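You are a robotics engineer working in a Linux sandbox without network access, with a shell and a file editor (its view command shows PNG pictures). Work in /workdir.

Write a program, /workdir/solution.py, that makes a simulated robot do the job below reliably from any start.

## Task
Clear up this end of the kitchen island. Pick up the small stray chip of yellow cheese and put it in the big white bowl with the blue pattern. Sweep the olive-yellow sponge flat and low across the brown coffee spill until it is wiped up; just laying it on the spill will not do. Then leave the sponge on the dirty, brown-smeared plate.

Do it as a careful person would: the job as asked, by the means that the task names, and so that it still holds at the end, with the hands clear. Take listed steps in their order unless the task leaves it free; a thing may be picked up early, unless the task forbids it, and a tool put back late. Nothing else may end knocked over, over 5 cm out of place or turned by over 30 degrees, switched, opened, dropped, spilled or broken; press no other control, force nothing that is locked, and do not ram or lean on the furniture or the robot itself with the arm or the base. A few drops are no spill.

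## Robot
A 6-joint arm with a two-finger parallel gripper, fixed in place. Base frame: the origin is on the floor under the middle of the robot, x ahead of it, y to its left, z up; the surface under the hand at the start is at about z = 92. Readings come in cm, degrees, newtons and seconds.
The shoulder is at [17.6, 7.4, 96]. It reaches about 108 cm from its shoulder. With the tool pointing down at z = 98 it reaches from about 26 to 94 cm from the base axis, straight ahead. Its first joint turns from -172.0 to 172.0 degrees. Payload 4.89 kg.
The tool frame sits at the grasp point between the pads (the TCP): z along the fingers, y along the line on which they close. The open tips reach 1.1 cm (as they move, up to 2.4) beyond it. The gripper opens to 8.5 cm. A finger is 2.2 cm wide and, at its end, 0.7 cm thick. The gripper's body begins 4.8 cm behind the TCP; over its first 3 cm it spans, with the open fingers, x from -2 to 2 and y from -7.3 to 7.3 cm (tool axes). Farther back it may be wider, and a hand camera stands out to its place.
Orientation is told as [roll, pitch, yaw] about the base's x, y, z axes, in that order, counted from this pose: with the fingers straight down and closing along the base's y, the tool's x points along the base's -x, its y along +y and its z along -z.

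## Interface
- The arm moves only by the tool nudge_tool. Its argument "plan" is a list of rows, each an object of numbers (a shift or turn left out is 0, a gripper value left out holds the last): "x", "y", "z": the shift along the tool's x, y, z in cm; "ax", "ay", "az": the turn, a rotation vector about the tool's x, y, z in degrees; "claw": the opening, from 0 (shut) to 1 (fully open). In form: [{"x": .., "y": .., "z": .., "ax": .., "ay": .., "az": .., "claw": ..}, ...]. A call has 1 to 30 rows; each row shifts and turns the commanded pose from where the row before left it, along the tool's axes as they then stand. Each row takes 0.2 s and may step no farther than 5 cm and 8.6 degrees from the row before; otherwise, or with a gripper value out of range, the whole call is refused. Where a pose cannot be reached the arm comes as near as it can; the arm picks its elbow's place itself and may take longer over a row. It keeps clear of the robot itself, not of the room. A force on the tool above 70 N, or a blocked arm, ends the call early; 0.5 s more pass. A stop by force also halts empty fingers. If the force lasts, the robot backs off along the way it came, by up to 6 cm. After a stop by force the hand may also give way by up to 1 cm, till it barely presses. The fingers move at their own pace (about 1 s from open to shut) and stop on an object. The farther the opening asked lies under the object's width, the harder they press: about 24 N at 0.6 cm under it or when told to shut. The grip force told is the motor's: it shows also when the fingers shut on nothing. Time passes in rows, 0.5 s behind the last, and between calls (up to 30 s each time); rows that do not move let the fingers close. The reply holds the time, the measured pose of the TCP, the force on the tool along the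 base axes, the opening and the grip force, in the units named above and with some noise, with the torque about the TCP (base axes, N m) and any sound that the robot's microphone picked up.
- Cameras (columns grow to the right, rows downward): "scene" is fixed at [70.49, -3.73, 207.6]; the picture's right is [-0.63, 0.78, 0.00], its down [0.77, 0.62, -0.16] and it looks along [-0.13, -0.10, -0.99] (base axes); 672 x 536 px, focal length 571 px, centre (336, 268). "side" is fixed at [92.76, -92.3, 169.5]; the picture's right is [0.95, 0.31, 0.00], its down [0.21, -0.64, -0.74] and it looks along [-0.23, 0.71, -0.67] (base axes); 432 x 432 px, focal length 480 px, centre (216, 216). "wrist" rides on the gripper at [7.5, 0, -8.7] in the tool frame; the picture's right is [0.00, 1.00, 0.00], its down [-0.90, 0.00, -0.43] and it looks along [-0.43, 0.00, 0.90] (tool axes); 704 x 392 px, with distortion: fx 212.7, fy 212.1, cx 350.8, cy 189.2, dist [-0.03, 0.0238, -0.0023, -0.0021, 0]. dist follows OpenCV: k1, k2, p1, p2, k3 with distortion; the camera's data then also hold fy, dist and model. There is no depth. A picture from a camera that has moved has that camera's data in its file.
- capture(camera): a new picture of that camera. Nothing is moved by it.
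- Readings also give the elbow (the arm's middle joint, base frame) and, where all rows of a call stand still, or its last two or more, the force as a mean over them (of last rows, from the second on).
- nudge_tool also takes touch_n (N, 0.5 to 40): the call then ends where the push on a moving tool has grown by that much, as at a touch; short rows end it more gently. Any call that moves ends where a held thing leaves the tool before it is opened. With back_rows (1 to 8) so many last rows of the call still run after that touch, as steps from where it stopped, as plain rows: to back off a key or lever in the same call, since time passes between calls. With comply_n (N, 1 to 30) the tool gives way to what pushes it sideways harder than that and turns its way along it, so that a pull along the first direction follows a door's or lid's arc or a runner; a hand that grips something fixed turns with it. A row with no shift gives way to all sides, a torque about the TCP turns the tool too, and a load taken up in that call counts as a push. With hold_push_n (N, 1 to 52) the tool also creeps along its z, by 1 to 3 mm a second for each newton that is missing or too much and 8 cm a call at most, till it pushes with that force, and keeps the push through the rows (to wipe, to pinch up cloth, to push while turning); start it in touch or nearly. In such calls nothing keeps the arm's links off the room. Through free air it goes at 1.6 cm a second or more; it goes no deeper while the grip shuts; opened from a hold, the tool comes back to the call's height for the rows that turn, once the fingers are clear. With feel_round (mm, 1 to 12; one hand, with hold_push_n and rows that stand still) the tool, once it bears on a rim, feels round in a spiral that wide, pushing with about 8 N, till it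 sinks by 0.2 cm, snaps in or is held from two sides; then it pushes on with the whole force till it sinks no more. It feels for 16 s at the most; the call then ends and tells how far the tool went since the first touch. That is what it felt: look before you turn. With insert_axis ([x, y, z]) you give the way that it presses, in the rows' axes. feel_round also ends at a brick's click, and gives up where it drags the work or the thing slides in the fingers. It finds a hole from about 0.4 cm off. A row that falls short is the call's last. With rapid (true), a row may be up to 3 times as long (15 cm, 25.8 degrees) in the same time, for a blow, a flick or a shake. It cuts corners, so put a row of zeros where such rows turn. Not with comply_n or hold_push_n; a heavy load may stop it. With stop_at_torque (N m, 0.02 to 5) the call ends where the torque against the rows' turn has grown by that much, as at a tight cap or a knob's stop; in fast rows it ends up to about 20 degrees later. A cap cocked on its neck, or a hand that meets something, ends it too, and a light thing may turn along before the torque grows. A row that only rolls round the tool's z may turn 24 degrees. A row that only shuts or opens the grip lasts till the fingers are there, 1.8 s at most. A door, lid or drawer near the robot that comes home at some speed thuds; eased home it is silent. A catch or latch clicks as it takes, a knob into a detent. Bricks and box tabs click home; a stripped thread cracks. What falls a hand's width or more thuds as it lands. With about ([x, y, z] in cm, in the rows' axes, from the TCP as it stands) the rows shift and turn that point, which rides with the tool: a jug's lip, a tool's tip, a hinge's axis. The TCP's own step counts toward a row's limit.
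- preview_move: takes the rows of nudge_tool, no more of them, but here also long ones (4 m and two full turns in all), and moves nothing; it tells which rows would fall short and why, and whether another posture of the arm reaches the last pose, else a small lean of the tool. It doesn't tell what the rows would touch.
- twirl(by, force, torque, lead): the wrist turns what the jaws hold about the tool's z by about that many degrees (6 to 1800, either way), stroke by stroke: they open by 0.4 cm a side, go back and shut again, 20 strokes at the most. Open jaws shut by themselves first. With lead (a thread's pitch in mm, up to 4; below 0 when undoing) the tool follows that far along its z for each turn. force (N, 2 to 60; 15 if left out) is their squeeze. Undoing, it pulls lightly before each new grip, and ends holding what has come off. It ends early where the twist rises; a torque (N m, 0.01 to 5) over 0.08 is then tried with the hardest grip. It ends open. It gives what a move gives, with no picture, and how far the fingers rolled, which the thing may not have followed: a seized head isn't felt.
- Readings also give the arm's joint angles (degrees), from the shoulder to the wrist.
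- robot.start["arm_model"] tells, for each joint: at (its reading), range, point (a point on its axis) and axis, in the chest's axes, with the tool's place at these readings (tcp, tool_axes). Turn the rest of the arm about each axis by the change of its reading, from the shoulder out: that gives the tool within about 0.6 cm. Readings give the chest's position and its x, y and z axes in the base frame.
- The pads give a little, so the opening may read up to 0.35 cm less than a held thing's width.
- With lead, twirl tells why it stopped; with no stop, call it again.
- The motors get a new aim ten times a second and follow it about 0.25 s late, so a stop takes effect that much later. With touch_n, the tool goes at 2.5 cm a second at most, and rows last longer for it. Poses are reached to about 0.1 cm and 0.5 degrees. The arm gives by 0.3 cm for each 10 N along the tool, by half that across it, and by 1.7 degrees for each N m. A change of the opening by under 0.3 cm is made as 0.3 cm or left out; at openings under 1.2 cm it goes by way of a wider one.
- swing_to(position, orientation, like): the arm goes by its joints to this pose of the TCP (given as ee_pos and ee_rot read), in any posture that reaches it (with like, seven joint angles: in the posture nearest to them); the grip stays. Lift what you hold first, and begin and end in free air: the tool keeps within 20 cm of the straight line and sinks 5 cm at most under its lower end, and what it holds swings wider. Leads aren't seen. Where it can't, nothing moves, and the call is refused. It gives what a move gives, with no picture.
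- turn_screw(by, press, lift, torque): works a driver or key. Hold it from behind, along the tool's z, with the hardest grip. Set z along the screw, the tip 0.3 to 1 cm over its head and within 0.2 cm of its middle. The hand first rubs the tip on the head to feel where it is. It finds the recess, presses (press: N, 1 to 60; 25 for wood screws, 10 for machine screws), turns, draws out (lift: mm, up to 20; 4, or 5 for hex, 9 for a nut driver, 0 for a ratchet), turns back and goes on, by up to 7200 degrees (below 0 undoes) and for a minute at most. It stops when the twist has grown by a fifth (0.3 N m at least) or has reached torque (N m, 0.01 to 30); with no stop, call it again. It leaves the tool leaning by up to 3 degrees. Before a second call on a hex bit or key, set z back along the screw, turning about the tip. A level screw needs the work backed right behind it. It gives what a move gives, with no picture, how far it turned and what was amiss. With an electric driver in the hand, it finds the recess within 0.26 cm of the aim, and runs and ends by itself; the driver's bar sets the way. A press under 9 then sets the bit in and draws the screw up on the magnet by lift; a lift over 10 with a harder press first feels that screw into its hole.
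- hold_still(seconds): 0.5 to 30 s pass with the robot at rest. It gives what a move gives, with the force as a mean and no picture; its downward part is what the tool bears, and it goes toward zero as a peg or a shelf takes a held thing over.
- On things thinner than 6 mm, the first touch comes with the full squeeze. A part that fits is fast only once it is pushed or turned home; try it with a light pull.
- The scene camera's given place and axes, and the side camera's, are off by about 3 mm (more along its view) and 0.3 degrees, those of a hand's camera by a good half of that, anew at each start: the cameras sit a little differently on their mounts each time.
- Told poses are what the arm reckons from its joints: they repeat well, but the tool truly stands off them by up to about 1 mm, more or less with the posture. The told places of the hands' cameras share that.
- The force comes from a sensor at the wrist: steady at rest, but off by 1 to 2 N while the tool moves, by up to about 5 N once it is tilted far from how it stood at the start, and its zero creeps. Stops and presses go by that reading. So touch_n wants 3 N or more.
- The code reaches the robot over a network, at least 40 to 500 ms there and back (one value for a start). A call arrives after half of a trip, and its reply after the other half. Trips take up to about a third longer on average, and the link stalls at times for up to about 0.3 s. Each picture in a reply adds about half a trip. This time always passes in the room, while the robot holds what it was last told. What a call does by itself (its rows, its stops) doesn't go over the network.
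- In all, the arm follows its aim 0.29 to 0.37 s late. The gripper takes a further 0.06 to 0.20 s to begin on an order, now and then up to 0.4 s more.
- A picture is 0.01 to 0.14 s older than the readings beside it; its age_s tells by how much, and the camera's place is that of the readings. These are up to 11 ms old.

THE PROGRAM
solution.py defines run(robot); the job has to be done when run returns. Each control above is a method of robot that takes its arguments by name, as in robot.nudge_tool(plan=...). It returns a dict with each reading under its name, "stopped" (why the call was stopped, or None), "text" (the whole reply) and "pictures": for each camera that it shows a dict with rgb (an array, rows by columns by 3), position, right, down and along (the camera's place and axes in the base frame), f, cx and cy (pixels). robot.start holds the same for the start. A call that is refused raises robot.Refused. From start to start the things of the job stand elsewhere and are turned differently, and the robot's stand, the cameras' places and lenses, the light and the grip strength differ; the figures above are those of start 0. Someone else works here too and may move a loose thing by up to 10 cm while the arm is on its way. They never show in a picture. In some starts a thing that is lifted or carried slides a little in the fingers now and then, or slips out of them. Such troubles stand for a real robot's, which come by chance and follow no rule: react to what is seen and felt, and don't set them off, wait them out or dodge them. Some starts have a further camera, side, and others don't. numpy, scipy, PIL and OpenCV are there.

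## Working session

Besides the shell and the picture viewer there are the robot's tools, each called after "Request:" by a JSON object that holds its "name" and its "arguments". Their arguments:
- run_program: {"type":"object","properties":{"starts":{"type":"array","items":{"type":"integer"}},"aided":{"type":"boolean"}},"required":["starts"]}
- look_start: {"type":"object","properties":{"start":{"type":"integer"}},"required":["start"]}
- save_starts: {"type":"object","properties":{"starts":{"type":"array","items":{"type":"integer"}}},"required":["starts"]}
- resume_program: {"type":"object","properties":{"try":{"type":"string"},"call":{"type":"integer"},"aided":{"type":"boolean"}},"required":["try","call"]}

Start 0 reads:
time_s: 0.0
ee_pos: [33.92, -18.8, 131.66]
ee_rot: [-0.1, 0.0, 0.0]
ft_force: [0.0, 0.0, 0.0]
wrist_torque: [0.0, 0.0, 0.0]
finger_gap: 8.51
finger_force: 0.0
joint angles: [-57.4, -18.0, 0.0, 78.3, 60.3, 90.0, -57.4]
elbow: [-0.47, 11.5, 136.39]
chest position: [-0.02, 0.01, 96.0]
chest axes: [[1.0, -0.0004, 0.0], [0.0004, 1.0, 0.0], [0.0, 0.0, 1.0]]
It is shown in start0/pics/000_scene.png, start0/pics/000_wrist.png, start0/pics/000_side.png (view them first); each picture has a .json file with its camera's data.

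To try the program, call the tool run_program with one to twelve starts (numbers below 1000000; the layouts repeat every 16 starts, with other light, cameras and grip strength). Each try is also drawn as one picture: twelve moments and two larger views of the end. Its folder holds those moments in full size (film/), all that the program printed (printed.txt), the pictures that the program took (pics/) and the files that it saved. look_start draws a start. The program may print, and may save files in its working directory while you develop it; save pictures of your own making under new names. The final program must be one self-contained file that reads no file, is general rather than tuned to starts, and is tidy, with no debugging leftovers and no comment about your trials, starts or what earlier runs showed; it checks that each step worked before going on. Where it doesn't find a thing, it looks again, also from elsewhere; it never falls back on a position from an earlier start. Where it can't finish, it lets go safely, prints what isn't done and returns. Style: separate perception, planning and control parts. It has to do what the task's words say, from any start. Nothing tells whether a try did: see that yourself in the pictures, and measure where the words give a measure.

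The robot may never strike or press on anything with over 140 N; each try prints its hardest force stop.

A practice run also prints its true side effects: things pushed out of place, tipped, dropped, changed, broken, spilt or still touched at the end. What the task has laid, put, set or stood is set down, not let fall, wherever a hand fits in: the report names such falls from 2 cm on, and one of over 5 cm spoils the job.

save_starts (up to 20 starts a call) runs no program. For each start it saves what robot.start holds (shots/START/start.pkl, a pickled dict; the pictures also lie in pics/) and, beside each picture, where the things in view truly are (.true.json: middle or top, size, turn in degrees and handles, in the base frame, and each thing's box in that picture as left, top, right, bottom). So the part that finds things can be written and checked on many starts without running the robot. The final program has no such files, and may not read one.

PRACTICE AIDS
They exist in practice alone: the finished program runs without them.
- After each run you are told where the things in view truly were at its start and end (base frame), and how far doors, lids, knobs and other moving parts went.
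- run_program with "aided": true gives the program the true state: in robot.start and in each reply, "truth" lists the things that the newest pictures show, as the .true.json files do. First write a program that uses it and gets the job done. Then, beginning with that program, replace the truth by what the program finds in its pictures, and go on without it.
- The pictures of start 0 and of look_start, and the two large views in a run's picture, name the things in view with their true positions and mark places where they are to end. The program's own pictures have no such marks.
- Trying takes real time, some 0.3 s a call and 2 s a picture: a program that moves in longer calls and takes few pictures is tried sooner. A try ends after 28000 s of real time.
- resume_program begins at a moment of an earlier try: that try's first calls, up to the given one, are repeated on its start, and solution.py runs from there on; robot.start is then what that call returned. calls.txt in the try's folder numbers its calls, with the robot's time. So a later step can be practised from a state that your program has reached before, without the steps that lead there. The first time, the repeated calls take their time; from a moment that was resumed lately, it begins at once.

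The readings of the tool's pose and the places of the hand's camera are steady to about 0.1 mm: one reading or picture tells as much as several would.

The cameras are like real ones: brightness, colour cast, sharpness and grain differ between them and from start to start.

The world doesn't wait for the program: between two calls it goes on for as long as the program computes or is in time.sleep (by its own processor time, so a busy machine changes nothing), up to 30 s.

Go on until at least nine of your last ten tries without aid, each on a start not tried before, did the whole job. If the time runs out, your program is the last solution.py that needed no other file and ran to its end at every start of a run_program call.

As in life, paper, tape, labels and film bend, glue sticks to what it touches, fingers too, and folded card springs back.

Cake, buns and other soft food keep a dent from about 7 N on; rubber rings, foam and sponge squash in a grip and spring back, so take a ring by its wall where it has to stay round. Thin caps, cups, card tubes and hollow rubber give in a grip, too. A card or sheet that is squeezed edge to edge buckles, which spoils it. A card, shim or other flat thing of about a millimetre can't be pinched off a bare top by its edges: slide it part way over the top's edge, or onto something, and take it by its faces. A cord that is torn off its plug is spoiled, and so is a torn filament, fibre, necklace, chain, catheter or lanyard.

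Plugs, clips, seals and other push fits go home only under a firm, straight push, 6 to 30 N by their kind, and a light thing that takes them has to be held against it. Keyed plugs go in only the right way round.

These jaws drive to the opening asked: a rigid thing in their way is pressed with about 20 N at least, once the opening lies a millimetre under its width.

```bash
cd /workdir; ls -laR . | head -60; cat start0/pics/*.json
```

```text
.:
total 16
drwxr-xr-x  4 agent agent 4096 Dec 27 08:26 .
drwxr-xr-x 22 root  root  4096 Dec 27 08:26 ..
drwxr-xr-x  2 agent agent 4096 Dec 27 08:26 pics
drwxr-xr-x  3 agent agent 4096 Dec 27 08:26 start0

./pics:
total 8
drwxr-xr-x 2 agent agent 4096 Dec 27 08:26 .
drwxr-xr-x 4 agent agent 4096 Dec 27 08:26 ..

./start0:
total 12
drwxr-xr-x 3 agent agent 4096 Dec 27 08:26 .
drwxr-xr-x 4 agent agent 4096 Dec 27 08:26 ..
drwxr-xr-x 2 agent agent 4096 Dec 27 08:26 pics

./start0/pics:
total 1120
drwxr-xr-x 2 agent agent   4096 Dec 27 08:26 .
drwxr-xr-x 3 agent agent   4096 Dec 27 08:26 ..
-rw-r--r-- 1 agent agent    195 Jan  1  1970 000_scene.json
-rw-r--r-- 1 agent agent 449965 Jan  1  1970 000_scene.png
-rw-r--r-- 1 agent agent    194 Jan  1  1970 000_side.json
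-rw-r--r-- 1 agent agent 264745 Jan  1  1970 000_side.png
-rw-r--r-- 1 agent agent    272 Jan  1  1970 000_wrist.json
-rw-r--r-- 1 agent agent 408628 Jan  1  1970 000_wrist.png
{"position": [70.49, -3.73, 207.6], "right": [-0.6254, 0.7803, 0.0], "down": [0.7699, 0.6171, -0.1624], "along": [-0.1267, -0.1015, -0.9867], "f": 570.6, "cx": 336.0, "cy": 268.0, "age_s": 0.131}{"position": [92.76, -92.3, 169.5], "right": [0.9493, 0.3143, 0.0], "down": [0.2104, -0.6355, -0.7429], "along": [-0.2335, 0.7053, -0.6694], "f": 479.5, "cx": 216.0, "cy": 216.0, "age_s": 0.114}{"position": [26.43, -18.84, 140.4], "right": [0.0007, 1.0, -0.0008], "down": [0.9027, -0.0003, 0.4303], "along": [0.4303, -0.001, -0.9027], "f": 212.7, "cx": 350.8, "cy": 189.2, "fy": 212.1, "dist": [-0.03, 0.0238, -0.0023, -0.0021, 0], "model": "radial", "age_s": 0.129}
```

View /workdir/start0/pics/000_scene.png

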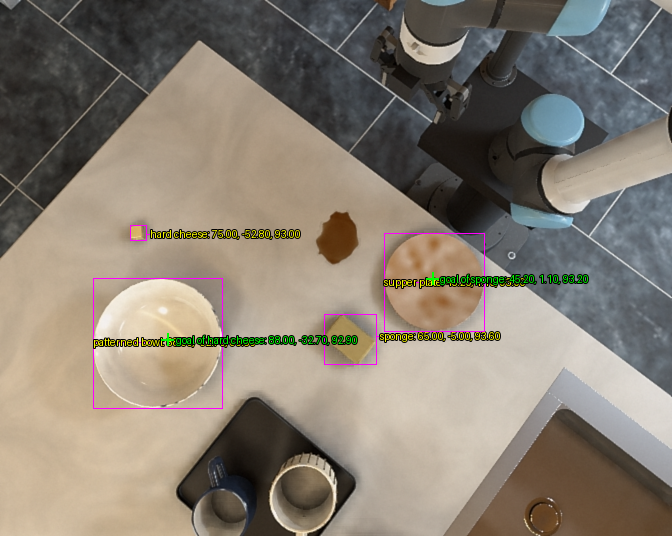

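View /workdir/start0/pics/000_wrist.png

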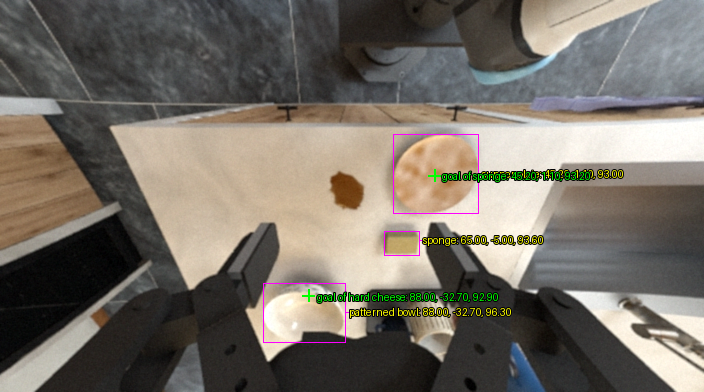

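View /workdir/start0/pics/000_side.png

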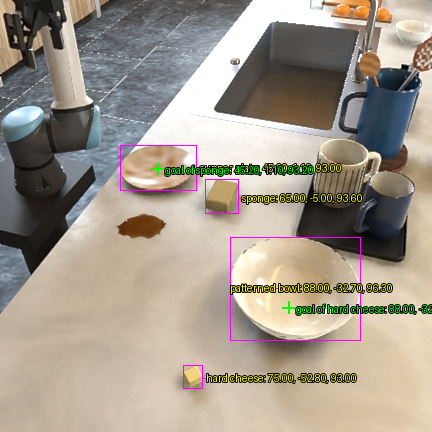

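Request:
{"name": "save_starts", "arguments": {"starts": [0,1,2,3,4,5,6,7,8,9,10,11,12,13,14,15,16,17,18,19]}}

```text
shots/0: start.pkl, pics/000_scene.true.json, pics/000_wrist.true.json, pics/000_side.true.json
shots/1: start.pkl, pics/000_scene.true.json, pics/000_wrist.true.json, pics/000_side.true.json
shots/2: start.pkl, pics/000_scene.true.json, pics/000_wrist.true.json, pics/000_side.true.json
shots/3: start.pkl, pics/000_scene.true.json, pics/000_wrist.true.json, pics/000_side.true.json
shots/4: start.pkl, pics/000_scene.true.json, pics/000_wrist.true.json, pics/000_side.true.json
shots/5: start.pkl, pics/000_scene.true.json, pics/000_wrist.true.json, pics/000_side.true.json
shots/6: start.pkl, pics/000_scene.true.json, pics/000_wrist.true.json, pics/000_side.true.json
shots/7: start.pkl, pics/000_scene.true.json, pics/000_wrist.true.json, pics/000_side.true.json
shots/8: start.pkl, pics/000_scene.true.json, pics/000_wrist.true.json, pics/000_side.true.json
shots/9: start.pkl, pics/000_scene.true.json, pics/000_wrist.true.json, pics/000_side.true.json
shots/10: start.pkl, pics/000_scene.true.json, pics/000_wrist.true.json, pics/000_side.true.json
shots/11: start.pkl, pics/000_scene.true.json, pics/000_wrist.true.json, pics/000_side.true.json
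shots/12: start.pkl, pics/000_scene.true.json, pics/000_wrist.true.json, pics/000_side.true.json
shots/13: start.pkl, pics/000_scene.true.json, pics/000_wrist.true.json, pics/000_side.true.json
shots/14: start.pkl, pics/000_scene.true.json, pics/000_wrist.true.json, pics/000_side.true.json
shots/15: start.pkl, pics/000_scene.true.json, pics/000_wrist.true.json, pics/000_side.true.json
shots/16: start.pkl, pics/000_scene.true.json, pics/000_wrist.true.json, pics/000_side.true.json
shots/17: start.pkl, pics/000_scene.true.json, pics/000_wrist.true.json, pics/000_side.true.json
shots/18: start.pkl, pics/000_scene.true.json, pics/000_wrist.true.json, pics/000_side.true.json
shots/19: start.pkl, pics/000_scene.true.json, pics/000_wrist.true.json, pics/000_side.true.json
```

```bash
cd /workdir; ls -R shots | head -40; nproc; free -g; python3 -c "import cv2, scipy, numpy; print(cv2.__version__, scipy.__version__, numpy.__version__)"; pip list 2>/dev/null
```

```text
shots:
0
1
10
11
12
13
14
15
16
17
18
19
2
3
4
5
6
7
8
9

shots/0:
pics
start.pkl

shots/0/pics:
000_scene.json
000_scene.png
000_scene.true.json
000_side.json
000_side.png
000_side.true.json
000_wrist.json
000_wrist.png
000_wrist.true.json

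shots/1:
pics
start.pkl
2
               total        used        free      shared  buff/cache   available
Mem:               3           0           3           0           0           3
Swap:              0           0           0
4.12.0 1.16.1 2.3.5
```

```bash
cd /workdir; cat shots/0/pics/000_scene.true.json; echo; python3 -c "
import pickle
s=pickle.load(open('shots/0/start.pkl','rb'))
for k,v in s.items():
    if k=='pictures':
        for c,p in v.items(): print(c,{a:(b if a!='rgb' else b.shape) for a,b in p.items()})
    else: print(k,':',v)
"
```

```text
{"time_s": 0.0, "things": [{"name": "hard cheese", "centre": [75.0, -52.8, 93.0], "size": [2.6, 2.4, 2.0], "yaw": 47.0, "tilt": 0, "foot_top_z": [92.0, 94.0], "box": [130, 225, 146, 240]}, {"name": "patterned bowl", "centre": [88.0, -32.7, 96.3], "size": [24.0, 24.0, 8.7], "yaw": 117.0, "tilt": 0, "foot_top_z": [92.0, 100.7], "box": [93, 278, 222, 408]}, {"name": "sponge", "centre": [65.0, -5.0, 93.6], "corners": [[62.2, -9.3, 94.3], [67.8, -9.3, 94.3], [67.8, -0.7, 94.0], [62.2, -0.7, 94.0]], "top_z": 95.2, "box": [324, 314, 376, 364]}, {"name": "supper plate", "centre": [45.2, 1.1, 93.0], "size": [20.0, 20.0, 2.0], "yaw": -71.0, "tilt": 0, "foot_top_z": [92.0, 94.0], "box": [384, 233, 484, 331]}]}
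stopped : None
text : time_s: 0.0
ee_pos: [33.92, -18.8, 131.66]
ee_rot: [-0.1, 0.0, 0.0]
ft_force: [0.0, 0.0, 0.0]
wrist_torque: [0.0, 0.0, 0.0]
finger_gap: 8.51
finger_force: 0.0
joint angles: [-57.4, -18.0, 0.0, 78.3, 60.3, 90.0, -57.4]
elbow: [-0.47, 11.5, 136.39]
chest position: [-0.02, 0.01, 96.0]
chest axes: [[1.0, -0.0004, 0.0], [0.0004, 1.0, 0.0], [0.0, 0.0, 1.0]]
time_s : 0.0
ee_pos : [33.92, -18.8, 131.66]
ee_rot : [-0.1, 0.0, 0.0]
ft_force : [0.0, 0.0, 0.0]
wrist_torque : [0.0, 0.0, 0.0]
finger_gap : 8.51
finger_force : 0.0
joint angles : [-57.4, -18.0, 0.0, 78.3, 60.3, 90.0, -57.4]
elbow : [-0.47, 11.5, 136.39]
chest position : [-0.02, 0.01, 96.0]
chest axes : [[1.0, -0.0004, 0.0], [0.0004, 1.0, 0.0], [0.0, 0.0, 1.0]]
scene {'position': array([ 70.49,  -3.73, 207.6 ]), 'right': array([-0.6254,  0.7803,  0.    ]), 'down': array([ 0.7699,  0.6171, -0.1624]), 'along': array([-0.1267, -0.1015, -0.9867]), 'f': 570.6, 'cx': 336.0, 'cy': 268.0, 'age_s': 0.131, 'rgb': (536, 672, 3)}
wrist {'position': array([ 26.43, -18.84, 140.4 ]), 'right': array([ 7.e-04,  1.e+00, -8.e-04]), 'down': array([ 9.027e-01, -3.000e-04,  4.303e-01]), 'along': array([ 0.4303, -0.001 , -0.9027]), 'f': 212.7, 'cx': 350.8, 'cy': 189.2, 'fy': 212.1, 'dist': array([-0.03  ,  0.0238, -0.0023, -0.0021,  0.    ]), 'model': 'radial', 'age_s': 0.129, 'rgb': (392, 704, 3)}
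side {'position': array([ 92.76, -92.3 , 169.5 ]), 'right': array([0.9493, 0.3143, 0.    ]), 'down': array([ 0.2104, -0.6355, -0.7429]), 'along': array([-0.2335,  0.7053, -0.6694]), 'f': 479.5, 'cx': 216.0, 'cy': 216.0, 'age_s': 0.114, 'rgb': (432, 432, 3)}
arm_model : {'at': [-57.39, -18.05, 0.0, 78.31, 60.34, 90.03, -57.39], 'range': [[-170.0, 170.0], [-95.0, 112.0], [0.0, 0.0], [2.0, 164.0], [-66.0, 273.0], [-170.0, 170.0], [-175.0, 175.0]], 'point': [[6.0, 0.0, 0.0], [17.62, 7.44, 0.0], [17.62, 7.44, 0.0], [-0.51, 11.47, 40.41], [17.84, -17.2, 59.85], [28.53, -10.36, 59.85], [33.93, -18.8, 49.87]], 'axis': [[0.0, 0.0, 1.0], [0.8424, 0.5389, 0.0], [0.0, 0.0, 0.0], [0.8424, 0.5389, 0.0], [-0.8424, -0.5389, 0.0], [-0.5389, 0.8424, -0.0014], [0.0002, -0.0015, -1.0]], 'slides': [False, False, False, False, False, False, False], 'tcp': [33.93, -18.82, 35.66], 'tool_axes': [[-1.0, 0.0, -0.0002], [0.0, 1.0, -0.0015], [0.0002, -0.0015, -1.0]]}
```

```bash
cd /workdir; mkdir -p tmp; cat > tmp/mont.py <<'E'
import pickle,numpy as np,cv2,sys
from PIL import Image
def mont(starts,cam,out,cols=3,scale=1.0):
    ims=[]
    for s in starts:
        d=pickle.load(open(f'shots/{s}/start.pkl','rb'))
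        if cam not in d['pictures']: continue
        im=d['pictures'][cam]['rgb'].copy()
        cv2.putText(im,str(s),(5,25),0,0.9,(255,0,0),2)
        ims.append(im)
    h=max(i.shape[0] for i in ims);w=max(i.shape[1] for i in ims)
    rows=(len(ims)+cols-1)//cols
    M=np.zeros((rows*h,cols*w,3),np.uint8)
    for k,i in enumerate(ims): M[k//cols*h:k//cols*h+i.shape[0],k%cols*w:k%cols*w+i.shape[1]]=i
    M=cv2.resize(M,None,fx=scale,fy=scale,interpolation=cv2.INTER_AREA)
    Image.fromarray(M).save(out)
if __name__=='__main__':
    mont(range(0,9),'scene','tmp/m0.png',3,0.9)
    mont(range(9,18),'scene','tmp/m1.png',3,0.9)
E
python3 tmp/mont.py
```

```text
(no output)
```

View /workdir/tmp/m0.png

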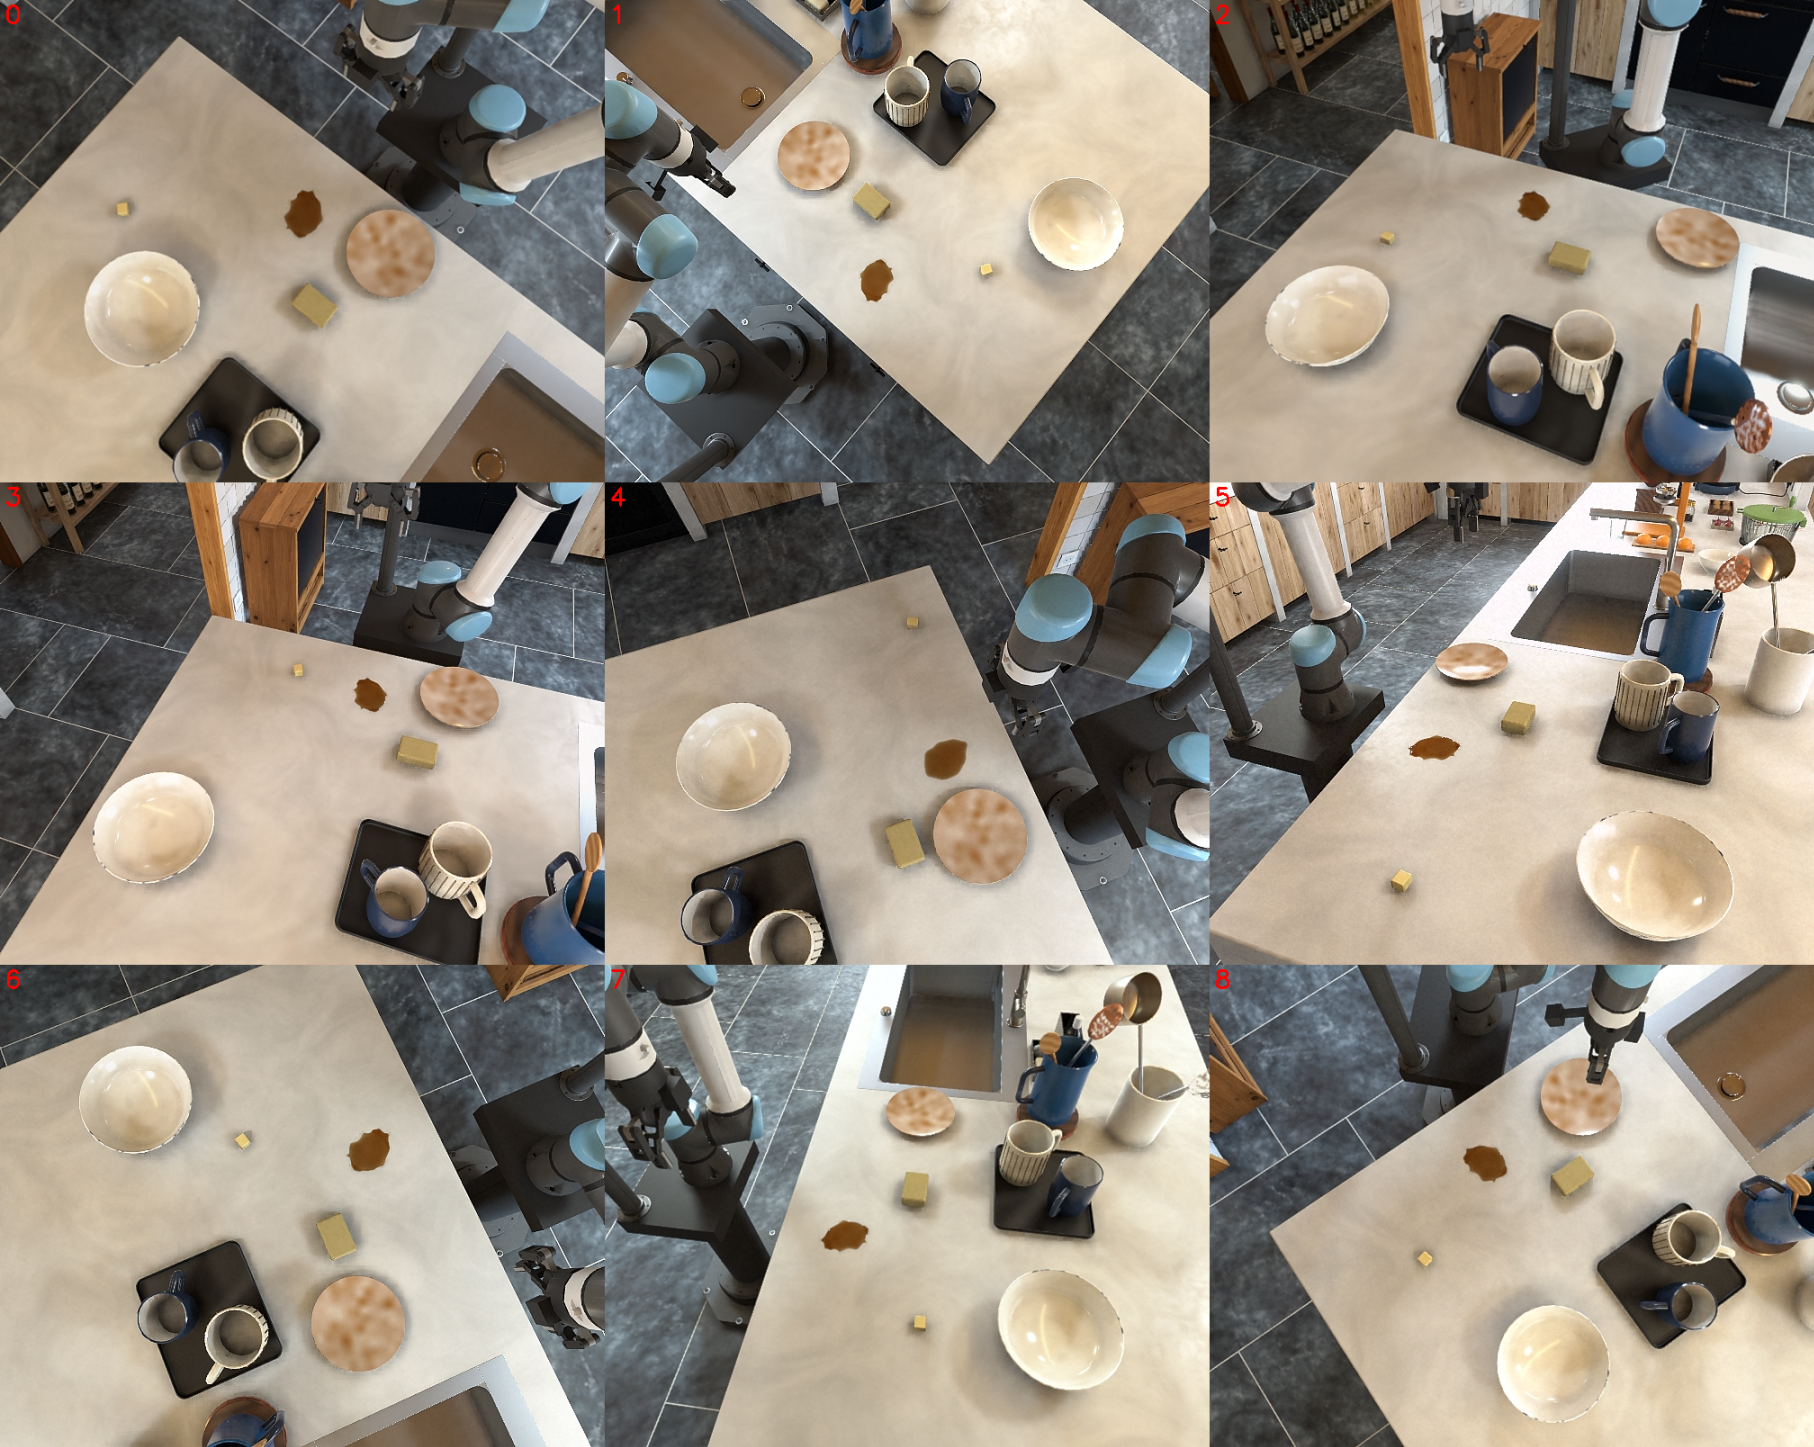

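View /workdir/tmp/m1.png

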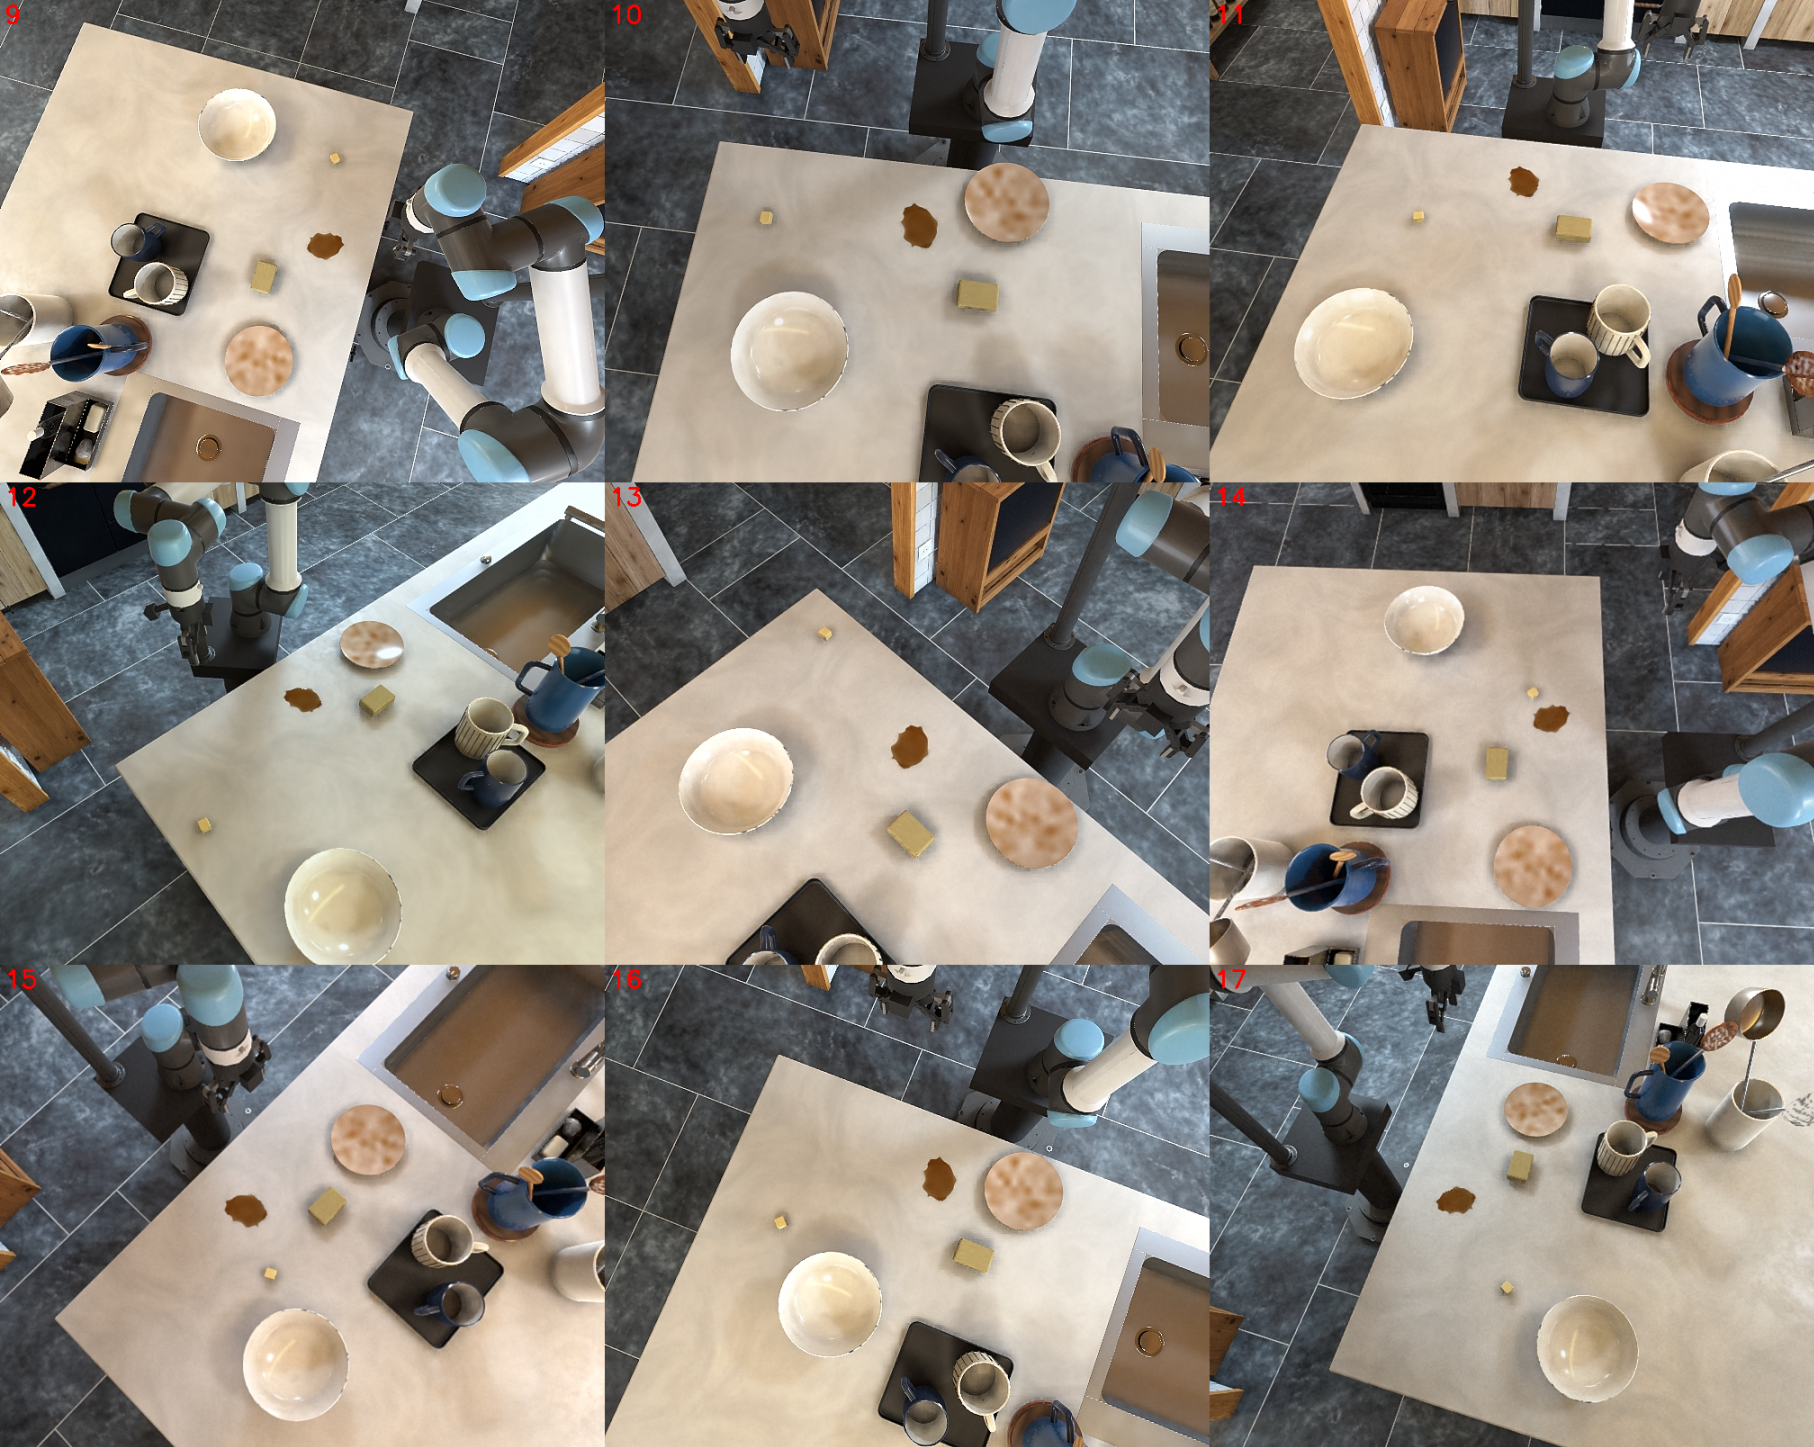

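```bash
cd /workdir; python3 -c "
import pickle,json,numpy as np
for i in range(20):
    s=pickle.load(open(f'shots/{i}/start.pkl','rb'))
    print(i,s['ee_pos'],s['ee_rot'],s['chest position'],list(s['pictures']), s['pictures']['scene']['position'], s['pictures']['scene']['f'], s['arm_model']['point'][0])
    T={}
    for c in s['pictures']:
        for t in json.load(open(f'shots/{i}/pics/000_{c}.true.json'))['things']: T[t['name']]=t
    for n,t in T.items(): print('    ',n,t['centre'],t.get('size',''),t.get('yaw',''),t.get('corners',''),t.get('top_z',t.get('foot_top_z')))
"
```

```text
0 [33.92, -18.8, 131.66] [-0.1, 0.0, 0.0] [-0.02, 0.01, 96.0] ['scene', 'wrist', 'side'] [ 70.49  -3.73 207.6 ] 570.6 [6.0, 0.0, 0.0]
     hard cheese [75.0, -52.8, 93.0] [2.6, 2.4, 2.0] 47.0  [92.0, 94.0]
     patterned bowl [88.0, -32.7, 96.3] [24.0, 24.0, 8.7] 117.0  [92.0, 100.7]
     sponge [65.0, -5.0, 93.6]   [[62.2, -9.3, 94.3], [67.8, -9.3, 94.3], [67.8, -0.7, 94.0], [62.2, -0.7, 94.0]] 95.2
     supper plate [45.2, 1.1, 93.0] [20.0, 20.0, 2.0] -71.0  [92.0, 94.0]
1 [49.43, 14.69, 125.38] [0.0, 0.0, 0.0] [0.01, 0.0, 96.01] ['scene', 'wrist', 'side'] [ 55.21 -30.75 206.18] 473.9 [6.0, 0.0, 0.0]
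     hard cheese [76.2, -40.0, 93.0] [2.6, 2.4, 2.0] 150.0  [92.0, 94.0]
     patterned bowl [98.6, -49.1, 96.3] [24.0, 24.0, 8.7] -116.0  [92.0, 100.7]
     sponge [70.0, -5.0, 93.6]   [[67.2, -9.3, 94.3], [72.8, -9.3, 94.3], [72.8, -0.7, 94.0], [67.2, -0.7, 94.0]] 95.2
     supper plate [69.3, 15.5, 93.0] [20.0, 20.0, 2.0] 86.0  [92.0, 94.0]
2 [2.37, -51.45, 119.77] [0.0, 0.0, 0.0] [0.01, -0.02, 95.99] ['scene', 'wrist', 'side'] [117.65 -85.5  185.66] 568.6 [6.0, 0.0, 0.0]
     hard cheese [26.2, -80.6, 93.0] [2.6, 2.4, 2.0] -140.0  [92.0, 94.0]
     patterned bowl [48.9, -96.5, 96.3] [24.0, 24.0, 8.7] -68.0  [92.0, 100.7]
     sponge [49.5, -42.4, 93.6]   [[44.5, -43.5, 94.3], [48.4, -47.4, 94.3], [54.5, -41.4, 94.0], [50.5, -37.4, 94.0]] 95.2
     supper plate [55.3, -10.5, 93.0] [20.0, 20.0, 2.0] 81.0  [92.0, 94.0]
3 [35.71, -15.15, 130.91] [0.0, 0.0, 0.0] [-0.01, -0.01, 96.01] ['scene', 'wrist', 'side'] [132.72  -1.49 191.78] 545.0 [6.0, 0.0, 0.0]
     hard cheese [48.2, -30.1, 93.0] [2.6, 2.4, 2.0] 29.0  [92.0, 94.0]
     patterned bowl [102.5, -42.7, 96.3] [24.0, 24.0, 8.7] 7.0  [92.0, 100.7]
     sponge [65.0, 5.0, 93.6]   [[62.2, 0.7, 94.3], [67.8, 0.7, 94.3], [67.8, 9.3, 94.0], [62.2, 9.3, 94.0]] 95.2
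     supper plate [44.9, 12.2, 93.0] [20.0, 20.0, 2.0] -127.0  [92.0, 94.0]
4 [47.9, -16.25, 125.21] [0.0, 0.0, 0.0] [0.0, -0.02, 96.0] ['scene', 'wrist', 'side'] [ 74.53   8.99 201.86] 555.2 [6.0, 0.0, 0.0]
     hard cheese [49.8, -55.5, 93.0] [2.6, 2.4, 2.0] -23.0  [92.0, 94.0]
     patterned bowl [97.9, -33.6, 96.3] [24.0, 24.0, 8.7] -170.0  [92.0, 100.7]
     sponge [70.0, -5.0, 93.6]   [[67.2, -9.3, 94.3], [72.8, -9.3, 94.3], [72.8, -0.7, 94.0], [67.2, -0.7, 94.0]] 95.2
     supper plate [54.4, -1.3, 93.0] [20.0, 20.0, 2.0] -78.0  [92.0, 94.0]
5 [44.15, 17.49, 128.11] [0.0, -0.2, 0.0] [0.01, 0.02, 96.0] ['scene', 'wrist', 'side'] [  94.49 -100.44  167.48] 583.7 [6.0, 0.0, 0.0]
     hard cheese [60.2, -54.5, 93.0] [2.6, 2.4, 2.0] 82.0  [92.0, 94.0]
     patterned bowl [99.5, -44.4, 96.3] [24.0, 24.0, 8.7] 101.0  [92.0, 100.7]
     sponge [65.0, -5.0, 93.6]   [[62.2, -9.3, 94.3], [67.8, -9.3, 94.3], [67.8, -0.7, 94.0], [62.2, -0.7, 94.0]] 95.2
     supper plate [44.8, 15.7, 93.0] [20.0, 20.0, 2.0] 35.0  [92.0, 94.0]
6 [44.34, 16.88, 127.13] [0.0, 0.0, -0.1] [-0.0, -0.01, 95.99] ['scene', 'wrist', 'side'] [ 76.22   1.05 205.21] 569.3 [6.0, 0.0, 0.0]
     hard cheese [75.5, -33.1, 93.0] [2.6, 2.4, 2.0] -76.0  [92.0, 94.0]
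     patterned bowl [92.8, -48.5, 96.3] [24.0, 24.0, 8.7] 87.0  [92.0, 100.7]
     sponge [65.0, -5.0, 93.6]   [[62.2, -9.3, 94.3], [67.8, -9.3, 94.3], [67.8, -0.7, 94.0], [62.2, -0.7, 94.0]] 95.2
     supper plate [68.3, 13.6, 93.0] [20.0, 20.0, 2.0] -100.0  [92.0, 94.0]
7 [33.69, -33.37, 131.51] [0.0, 0.0, -0.1] [-0.01, 0.01, 95.98] ['scene', 'wrist', 'side'] [ 76.07 -76.65 184.02] 493.1 [6.0, 0.0, 0.0]
     hard cheese [75.1, -44.3, 93.0] [2.6, 2.4, 2.0] -88.0  [92.0, 94.0]
     patterned bowl [102.0, -43.8, 96.3] [24.0, 24.0, 8.7] 72.0  [92.0, 100.7]
     sponge [70.0, -10.0, 93.6]   [[67.2, -14.3, 94.3], [72.8, -14.3, 94.3], [72.8, -5.7, 94.0], [67.2, -5.7, 94.0]] 95.2
     supper plate [68.2, 18.0, 93.0] [20.0, 20.0, 2.0] 164.0  [92.0, 94.0]
8 [36.86, -31.79, 127.63] [0.1, 0.0, -0.1] [0.0, -0.0, 96.01] ['scene', 'wrist', 'side'] [ 29.28 -73.1  207.45] 543.0 [6.0, 0.0, 0.0]
     hard cheese [8.0, -71.2, 93.0] [2.6, 2.4, 2.0] 147.0  [92.0, 94.0]
     patterned bowl [40.4, -88.3, 96.3] [24.0, 24.0, 8.7] -40.0  [92.0, 100.7]
     sponge [38.9, -46.0, 93.6]   [[33.9, -47.0, 94.3], [37.8, -51.0, 94.3], [43.9, -44.9, 94.0], [39.9, -41.0, 94.0]] 95.2
     supper plate [38.0, -26.0, 93.0] [20.0, 20.0, 2.0] -132.0  [92.0, 94.0]
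9 [35.18, -16.4, 129.54] [-0.1, 0.0, 0.0] [0.0, -0.0, 96.01] ['scene', 'wrist', 'side'] [ 51.55   5.56 208.99] 424.1 [6.0, 0.0, 0.0]
     hard cheese [54.7, -42.9, 93.0] [2.6, 2.4, 2.0] 130.0  [92.0, 94.0]
     patterned bowl [86.2, -42.0, 96.3] [24.0, 24.0, 8.7] -44.0  [92.0, 100.7]
     sponge [65.0, 0.0, 93.6]   [[62.2, -4.3, 94.3], [67.8, -4.3, 94.3], [67.8, 4.3, 94.0], [62.2, 4.3, 94.0]] 95.2
     supper plate [59.2, 23.6, 93.0] [20.0, 20.0, 2.0] -131.0  [92.0, 94.0]
10 [28.44, -48.36, 119.82] [-0.1, 0.0, 0.0] [-0.02, 0.0, 96.0] ['scene', 'wrist', 'side'] [ 86.88 -12.88 203.99] 554.5 [6.0, 0.0, 0.0]
     hard cheese [52.7, -50.7, 93.0] [2.6, 2.4, 2.0] -179.0  [92.0, 94.0]
     patterned bowl [82.1, -37.7, 96.3] [24.0, 24.0, 8.7] 77.0  [92.0, 100.7]
     sponge [65.0, 0.0, 93.6]   [[62.2, -4.3, 94.3], [67.8, -4.3, 94.3], [67.8, 4.3, 94.0], [62.2, 4.3, 94.0]] 95.2
     supper plate [41.9, 4.9, 93.0] [20.0, 20.0, 2.0] -88.0  [92.0, 94.0]
11 [32.46, 21.23, 123.62] [0.0, 0.0, 0.0] [0.01, 0.01, 96.0] ['scene', 'wrist', 'side'] [135.62  -0.53 191.96] 523.3 [6.0, 0.0, 0.0]
     hard cheese [66.6, -35.3, 93.0] [2.6, 2.4, 2.0] 107.0  [92.0, 94.0]
     patterned bowl [104.1, -37.8, 96.3] [24.0, 24.0, 8.7] 117.0  [92.0, 100.7]
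     sponge [65.0, 5.0, 93.6]   [[62.2, 0.7, 94.3], [67.8, 0.7, 94.3], [67.8, 9.3, 94.0], [62.2, 9.3, 94.0]] 95.2
     supper plate [56.1, 29.6, 93.0] [20.0, 20.0, 2.0] -42.0  [92.0, 94.0]
12 [4.22, -49.61, 119.73] [0.0, 0.0, 0.0] [-0.0, 0.01, 95.99] ['scene', 'wrist', 'side'] [  34.58 -122.36  198.9 ] 510.3 [6.0, 0.0, 0.0]
     hard cheese [7.6, -82.8, 93.0] [2.6, 2.4, 2.0] 123.0  [92.0, 94.0]
     patterned bowl [40.9, -100.4, 96.3] [24.0, 24.0, 8.7] -6.0  [92.0, 100.7]
     sponge [49.5, -42.4, 93.6]   [[44.5, -43.5, 94.3], [48.4, -47.4, 94.3], [54.5, -41.4, 94.0], [50.5, -37.4, 94.0]] 95.2
     supper plate [48.1, -20.5, 93.0] [20.0, 20.0, 2.0] -54.0  [92.0, 94.0]
13 [35.48, 15.59, 131.78] [0.0, -0.1, -0.1] [0.01, -0.02, 96.01] ['scene', 'wrist', 'side'] [ 85.29  13.63 204.51] 579.4 [6.0, 0.0, 0.0]
     hard cheese [43.0, -57.9, 93.0] [2.6, 2.4, 2.0] -83.0  [92.0, 94.0]
     patterned bowl [83.7, -38.4, 96.3] [24.0, 24.0, 8.7] 130.0  [92.0, 100.7]
     sponge [65.0, -5.0, 93.6]   [[62.2, -9.3, 94.3], [67.8, -9.3, 94.3], [67.8, -0.7, 94.0], [62.2, -0.7, 94.0]] 95.2
     supper plate [44.7, 11.7, 93.0] [20.0, 20.0, 2.0] -23.0  [92.0, 94.0]
14 [33.42, -34.96, 131.24] [0.0, 0.0, 0.0] [0.01, 0.01, 96.01] ['scene', 'wrist', 'side'] [ 64.58  23.88 205.47] 458.8 [6.0, 0.0, 0.0]
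     hard cheese [60.5, -27.4, 93.0] [2.6, 2.4, 2.0] -142.0  [92.0, 94.0]
     patterned bowl [93.7, -47.0, 96.3] [24.0, 24.0, 8.7] 135.0  [92.0, 100.7]
     sponge [70.0, -5.0, 93.6]   [[67.2, -9.3, 94.3], [72.8, -9.3, 94.3], [72.8, -0.7, 94.0], [67.2, -0.7, 94.0]] 95.2
     supper plate [59.4, 21.3, 93.0] [20.0, 20.0, 2.0] -165.0  [92.0, 94.0]
15 [47.0, -6.33, 128.45] [0.0, 0.0, 0.0] [0.04, -0.0, 96.0] ['scene', 'wrist', 'side'] [ 80.93 -26.03 202.33] 478.6 [6.0, 0.0, 0.0]
     hard cheese [71.0, -27.4, 93.0] [2.6, 2.4, 2.0] 25.0  [92.0, 94.0]
     patterned bowl [89.6, -38.0, 96.3] [24.0, 24.0, 8.7] 83.0  [92.0, 100.7]
     sponge [70.0, -5.0, 93.6]   [[67.2, -9.3, 94.3], [72.8, -9.3, 94.3], [72.8, -0.7, 94.0], [67.2, -0.7, 94.0]] 95.2
     supper plate [65.9, 15.8, 93.0] [20.0, 20.0, 2.0] 66.0  [92.0, 94.0]
16 [31.53, -35.37, 130.47] [0.0, 0.0, 0.0] [0.02, -0.01, 95.99] ['scene', 'wrist', 'side'] [ 73.64 -19.5  208.75] 512.6 [6.0, 0.0, 0.0]
     hard cheese [75.0, -52.8, 93.0] [2.6, 2.4, 2.0] 47.0  [92.0, 94.0]
     patterned bowl [88.0, -32.7, 96.3] [24.0, 24.0, 8.7] 117.0  [92.0, 100.7]
     sponge [65.0, -5.0, 93.6]   [[62.2, -9.3, 94.3], [67.8, -9.3, 94.3], [67.8, -0.7, 94.0], [62.2, -0.7, 94.0]] 95.2
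     supper plate [45.2, 1.1, 93.0] [20.0, 20.0, 2.0] -71.0  [92.0, 94.0]
17 [44.76, 15.68, 124.06] [0.0, 0.0, 0.0] [0.03, 0.0, 96.0] ['scene', 'wrist', 'side'] [ 82.18 -56.51 200.5 ] 448.4 [6.0, 0.0, 0.0]
     hard cheese [76.2, -40.0, 93.0] [2.6, 2.4, 2.0] 150.0  [92.0, 94.0]
     patterned bowl [98.6, -49.1, 96.3] [24.0, 24.0, 8.7] -116.0  [92.0, 100.7]
     sponge [70.0, -5.0, 93.6]   [[67.2, -9.3, 94.3], [72.8, -9.3, 94.3], [72.8, -0.7, 94.0], [67.2, -0.7, 94.0]] 95.2
     supper plate [69.3, 15.5, 93.0] [20.0, 20.0, 2.0] 86.0  [92.0, 94.0]
18 [2.13, -50.11, 119.78] [0.0, 0.0, 0.0] [-0.01, 0.01, 96.01] ['scene', 'wrist', 'side'] [  35.08 -117.33  194.92] 494.0 [6.0, 0.0, 0.0]
     hard cheese [26.2, -80.6, 93.0] [2.6, 2.4, 2.0] -140.0  [92.0, 94.0]
     patterned bowl [48.9, -96.5, 96.3] [24.0, 24.0, 8.7] -68.0  [92.0, 100.7]
     sponge [49.5, -42.4, 93.6]   [[44.5, -43.5, 94.3], [48.4, -47.4, 94.3], [54.5, -41.4, 94.0], [50.5, -37.4, 94.0]] 95.2
     supper plate [55.3, -10.5, 93.0] [20.0, 20.0, 2.0] 81.0  [92.0, 94.0]
19 [46.55, -5.98, 126.54] [0.0, 0.0, 0.0] [-0.02, -0.02, 96.02] ['scene', 'wrist', 'side'] [115.44  56.73 169.27] 509.4 [6.0, 0.0, 0.0]
     hard cheese [48.2, -30.1, 93.0] [2.6, 2.4, 2.0] 29.0  [92.0, 94.0]
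     patterned bowl [102.5, -42.7, 96.3] [24.0, 24.0, 8.7] 7.0  [92.0, 100.7]
     sponge [65.0, 5.0, 93.6]   [[62.2, 0.7, 94.3], [67.8, 0.7, 94.3], [67.8, 9.3, 94.0], [62.2, 9.3, 94.0]] 95.2
     supper plate [44.9, 12.2, 93.0] [20.0, 20.0, 2.0] -127.0  [92.0, 94.0]
```

```bash
cd /workdir; python3 -c "
import sys; sys.path.insert(0,'tmp')
from mont import mont
mont(range(0,12),'wrist','tmp/m2.png',3,0.9)
mont(range(0,16),'side','tmp/m3.png',4,1.0)
"; cat shots/2/pics/000_wrist.true.json
```

```text
{"time_s": 0.0, "things": [{"name": "hard cheese", "centre": [26.2, -80.6, 93.0], "size": [2.6, 2.4, 2.0], "yaw": -140.0, "tilt": 0, "foot_top_z": [92.0, 94.0], "box": [203, 241, 225, 259]}, {"name": "patterned bowl", "centre": [48.9, -96.5, 96.3], "size": [24.0, 24.0, 8.7], "yaw": -68.0, "tilt": 0, "foot_top_z": [92.0, 100.7], "box": [115, 341, 192, 383]}, {"name": "sponge", "centre": [49.5, -42.4, 93.6], "corners": [[44.5, -43.5, 94.3], [48.4, -47.4, 94.3], [54.5, -41.4, 94.0], [50.5, -37.4, 94.0]], "top_z": 95.2, "box": [365, 303, 404, 334]}, {"name": "supper plate", "centre": [55.3, -10.5, 93.0], "size": [20.0, 20.0, 2.0], "yaw": 81.0, "tilt": 0, "foot_top_z": [92.0, 94.0], "box": [491, 338, 512, 357]}]}
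```

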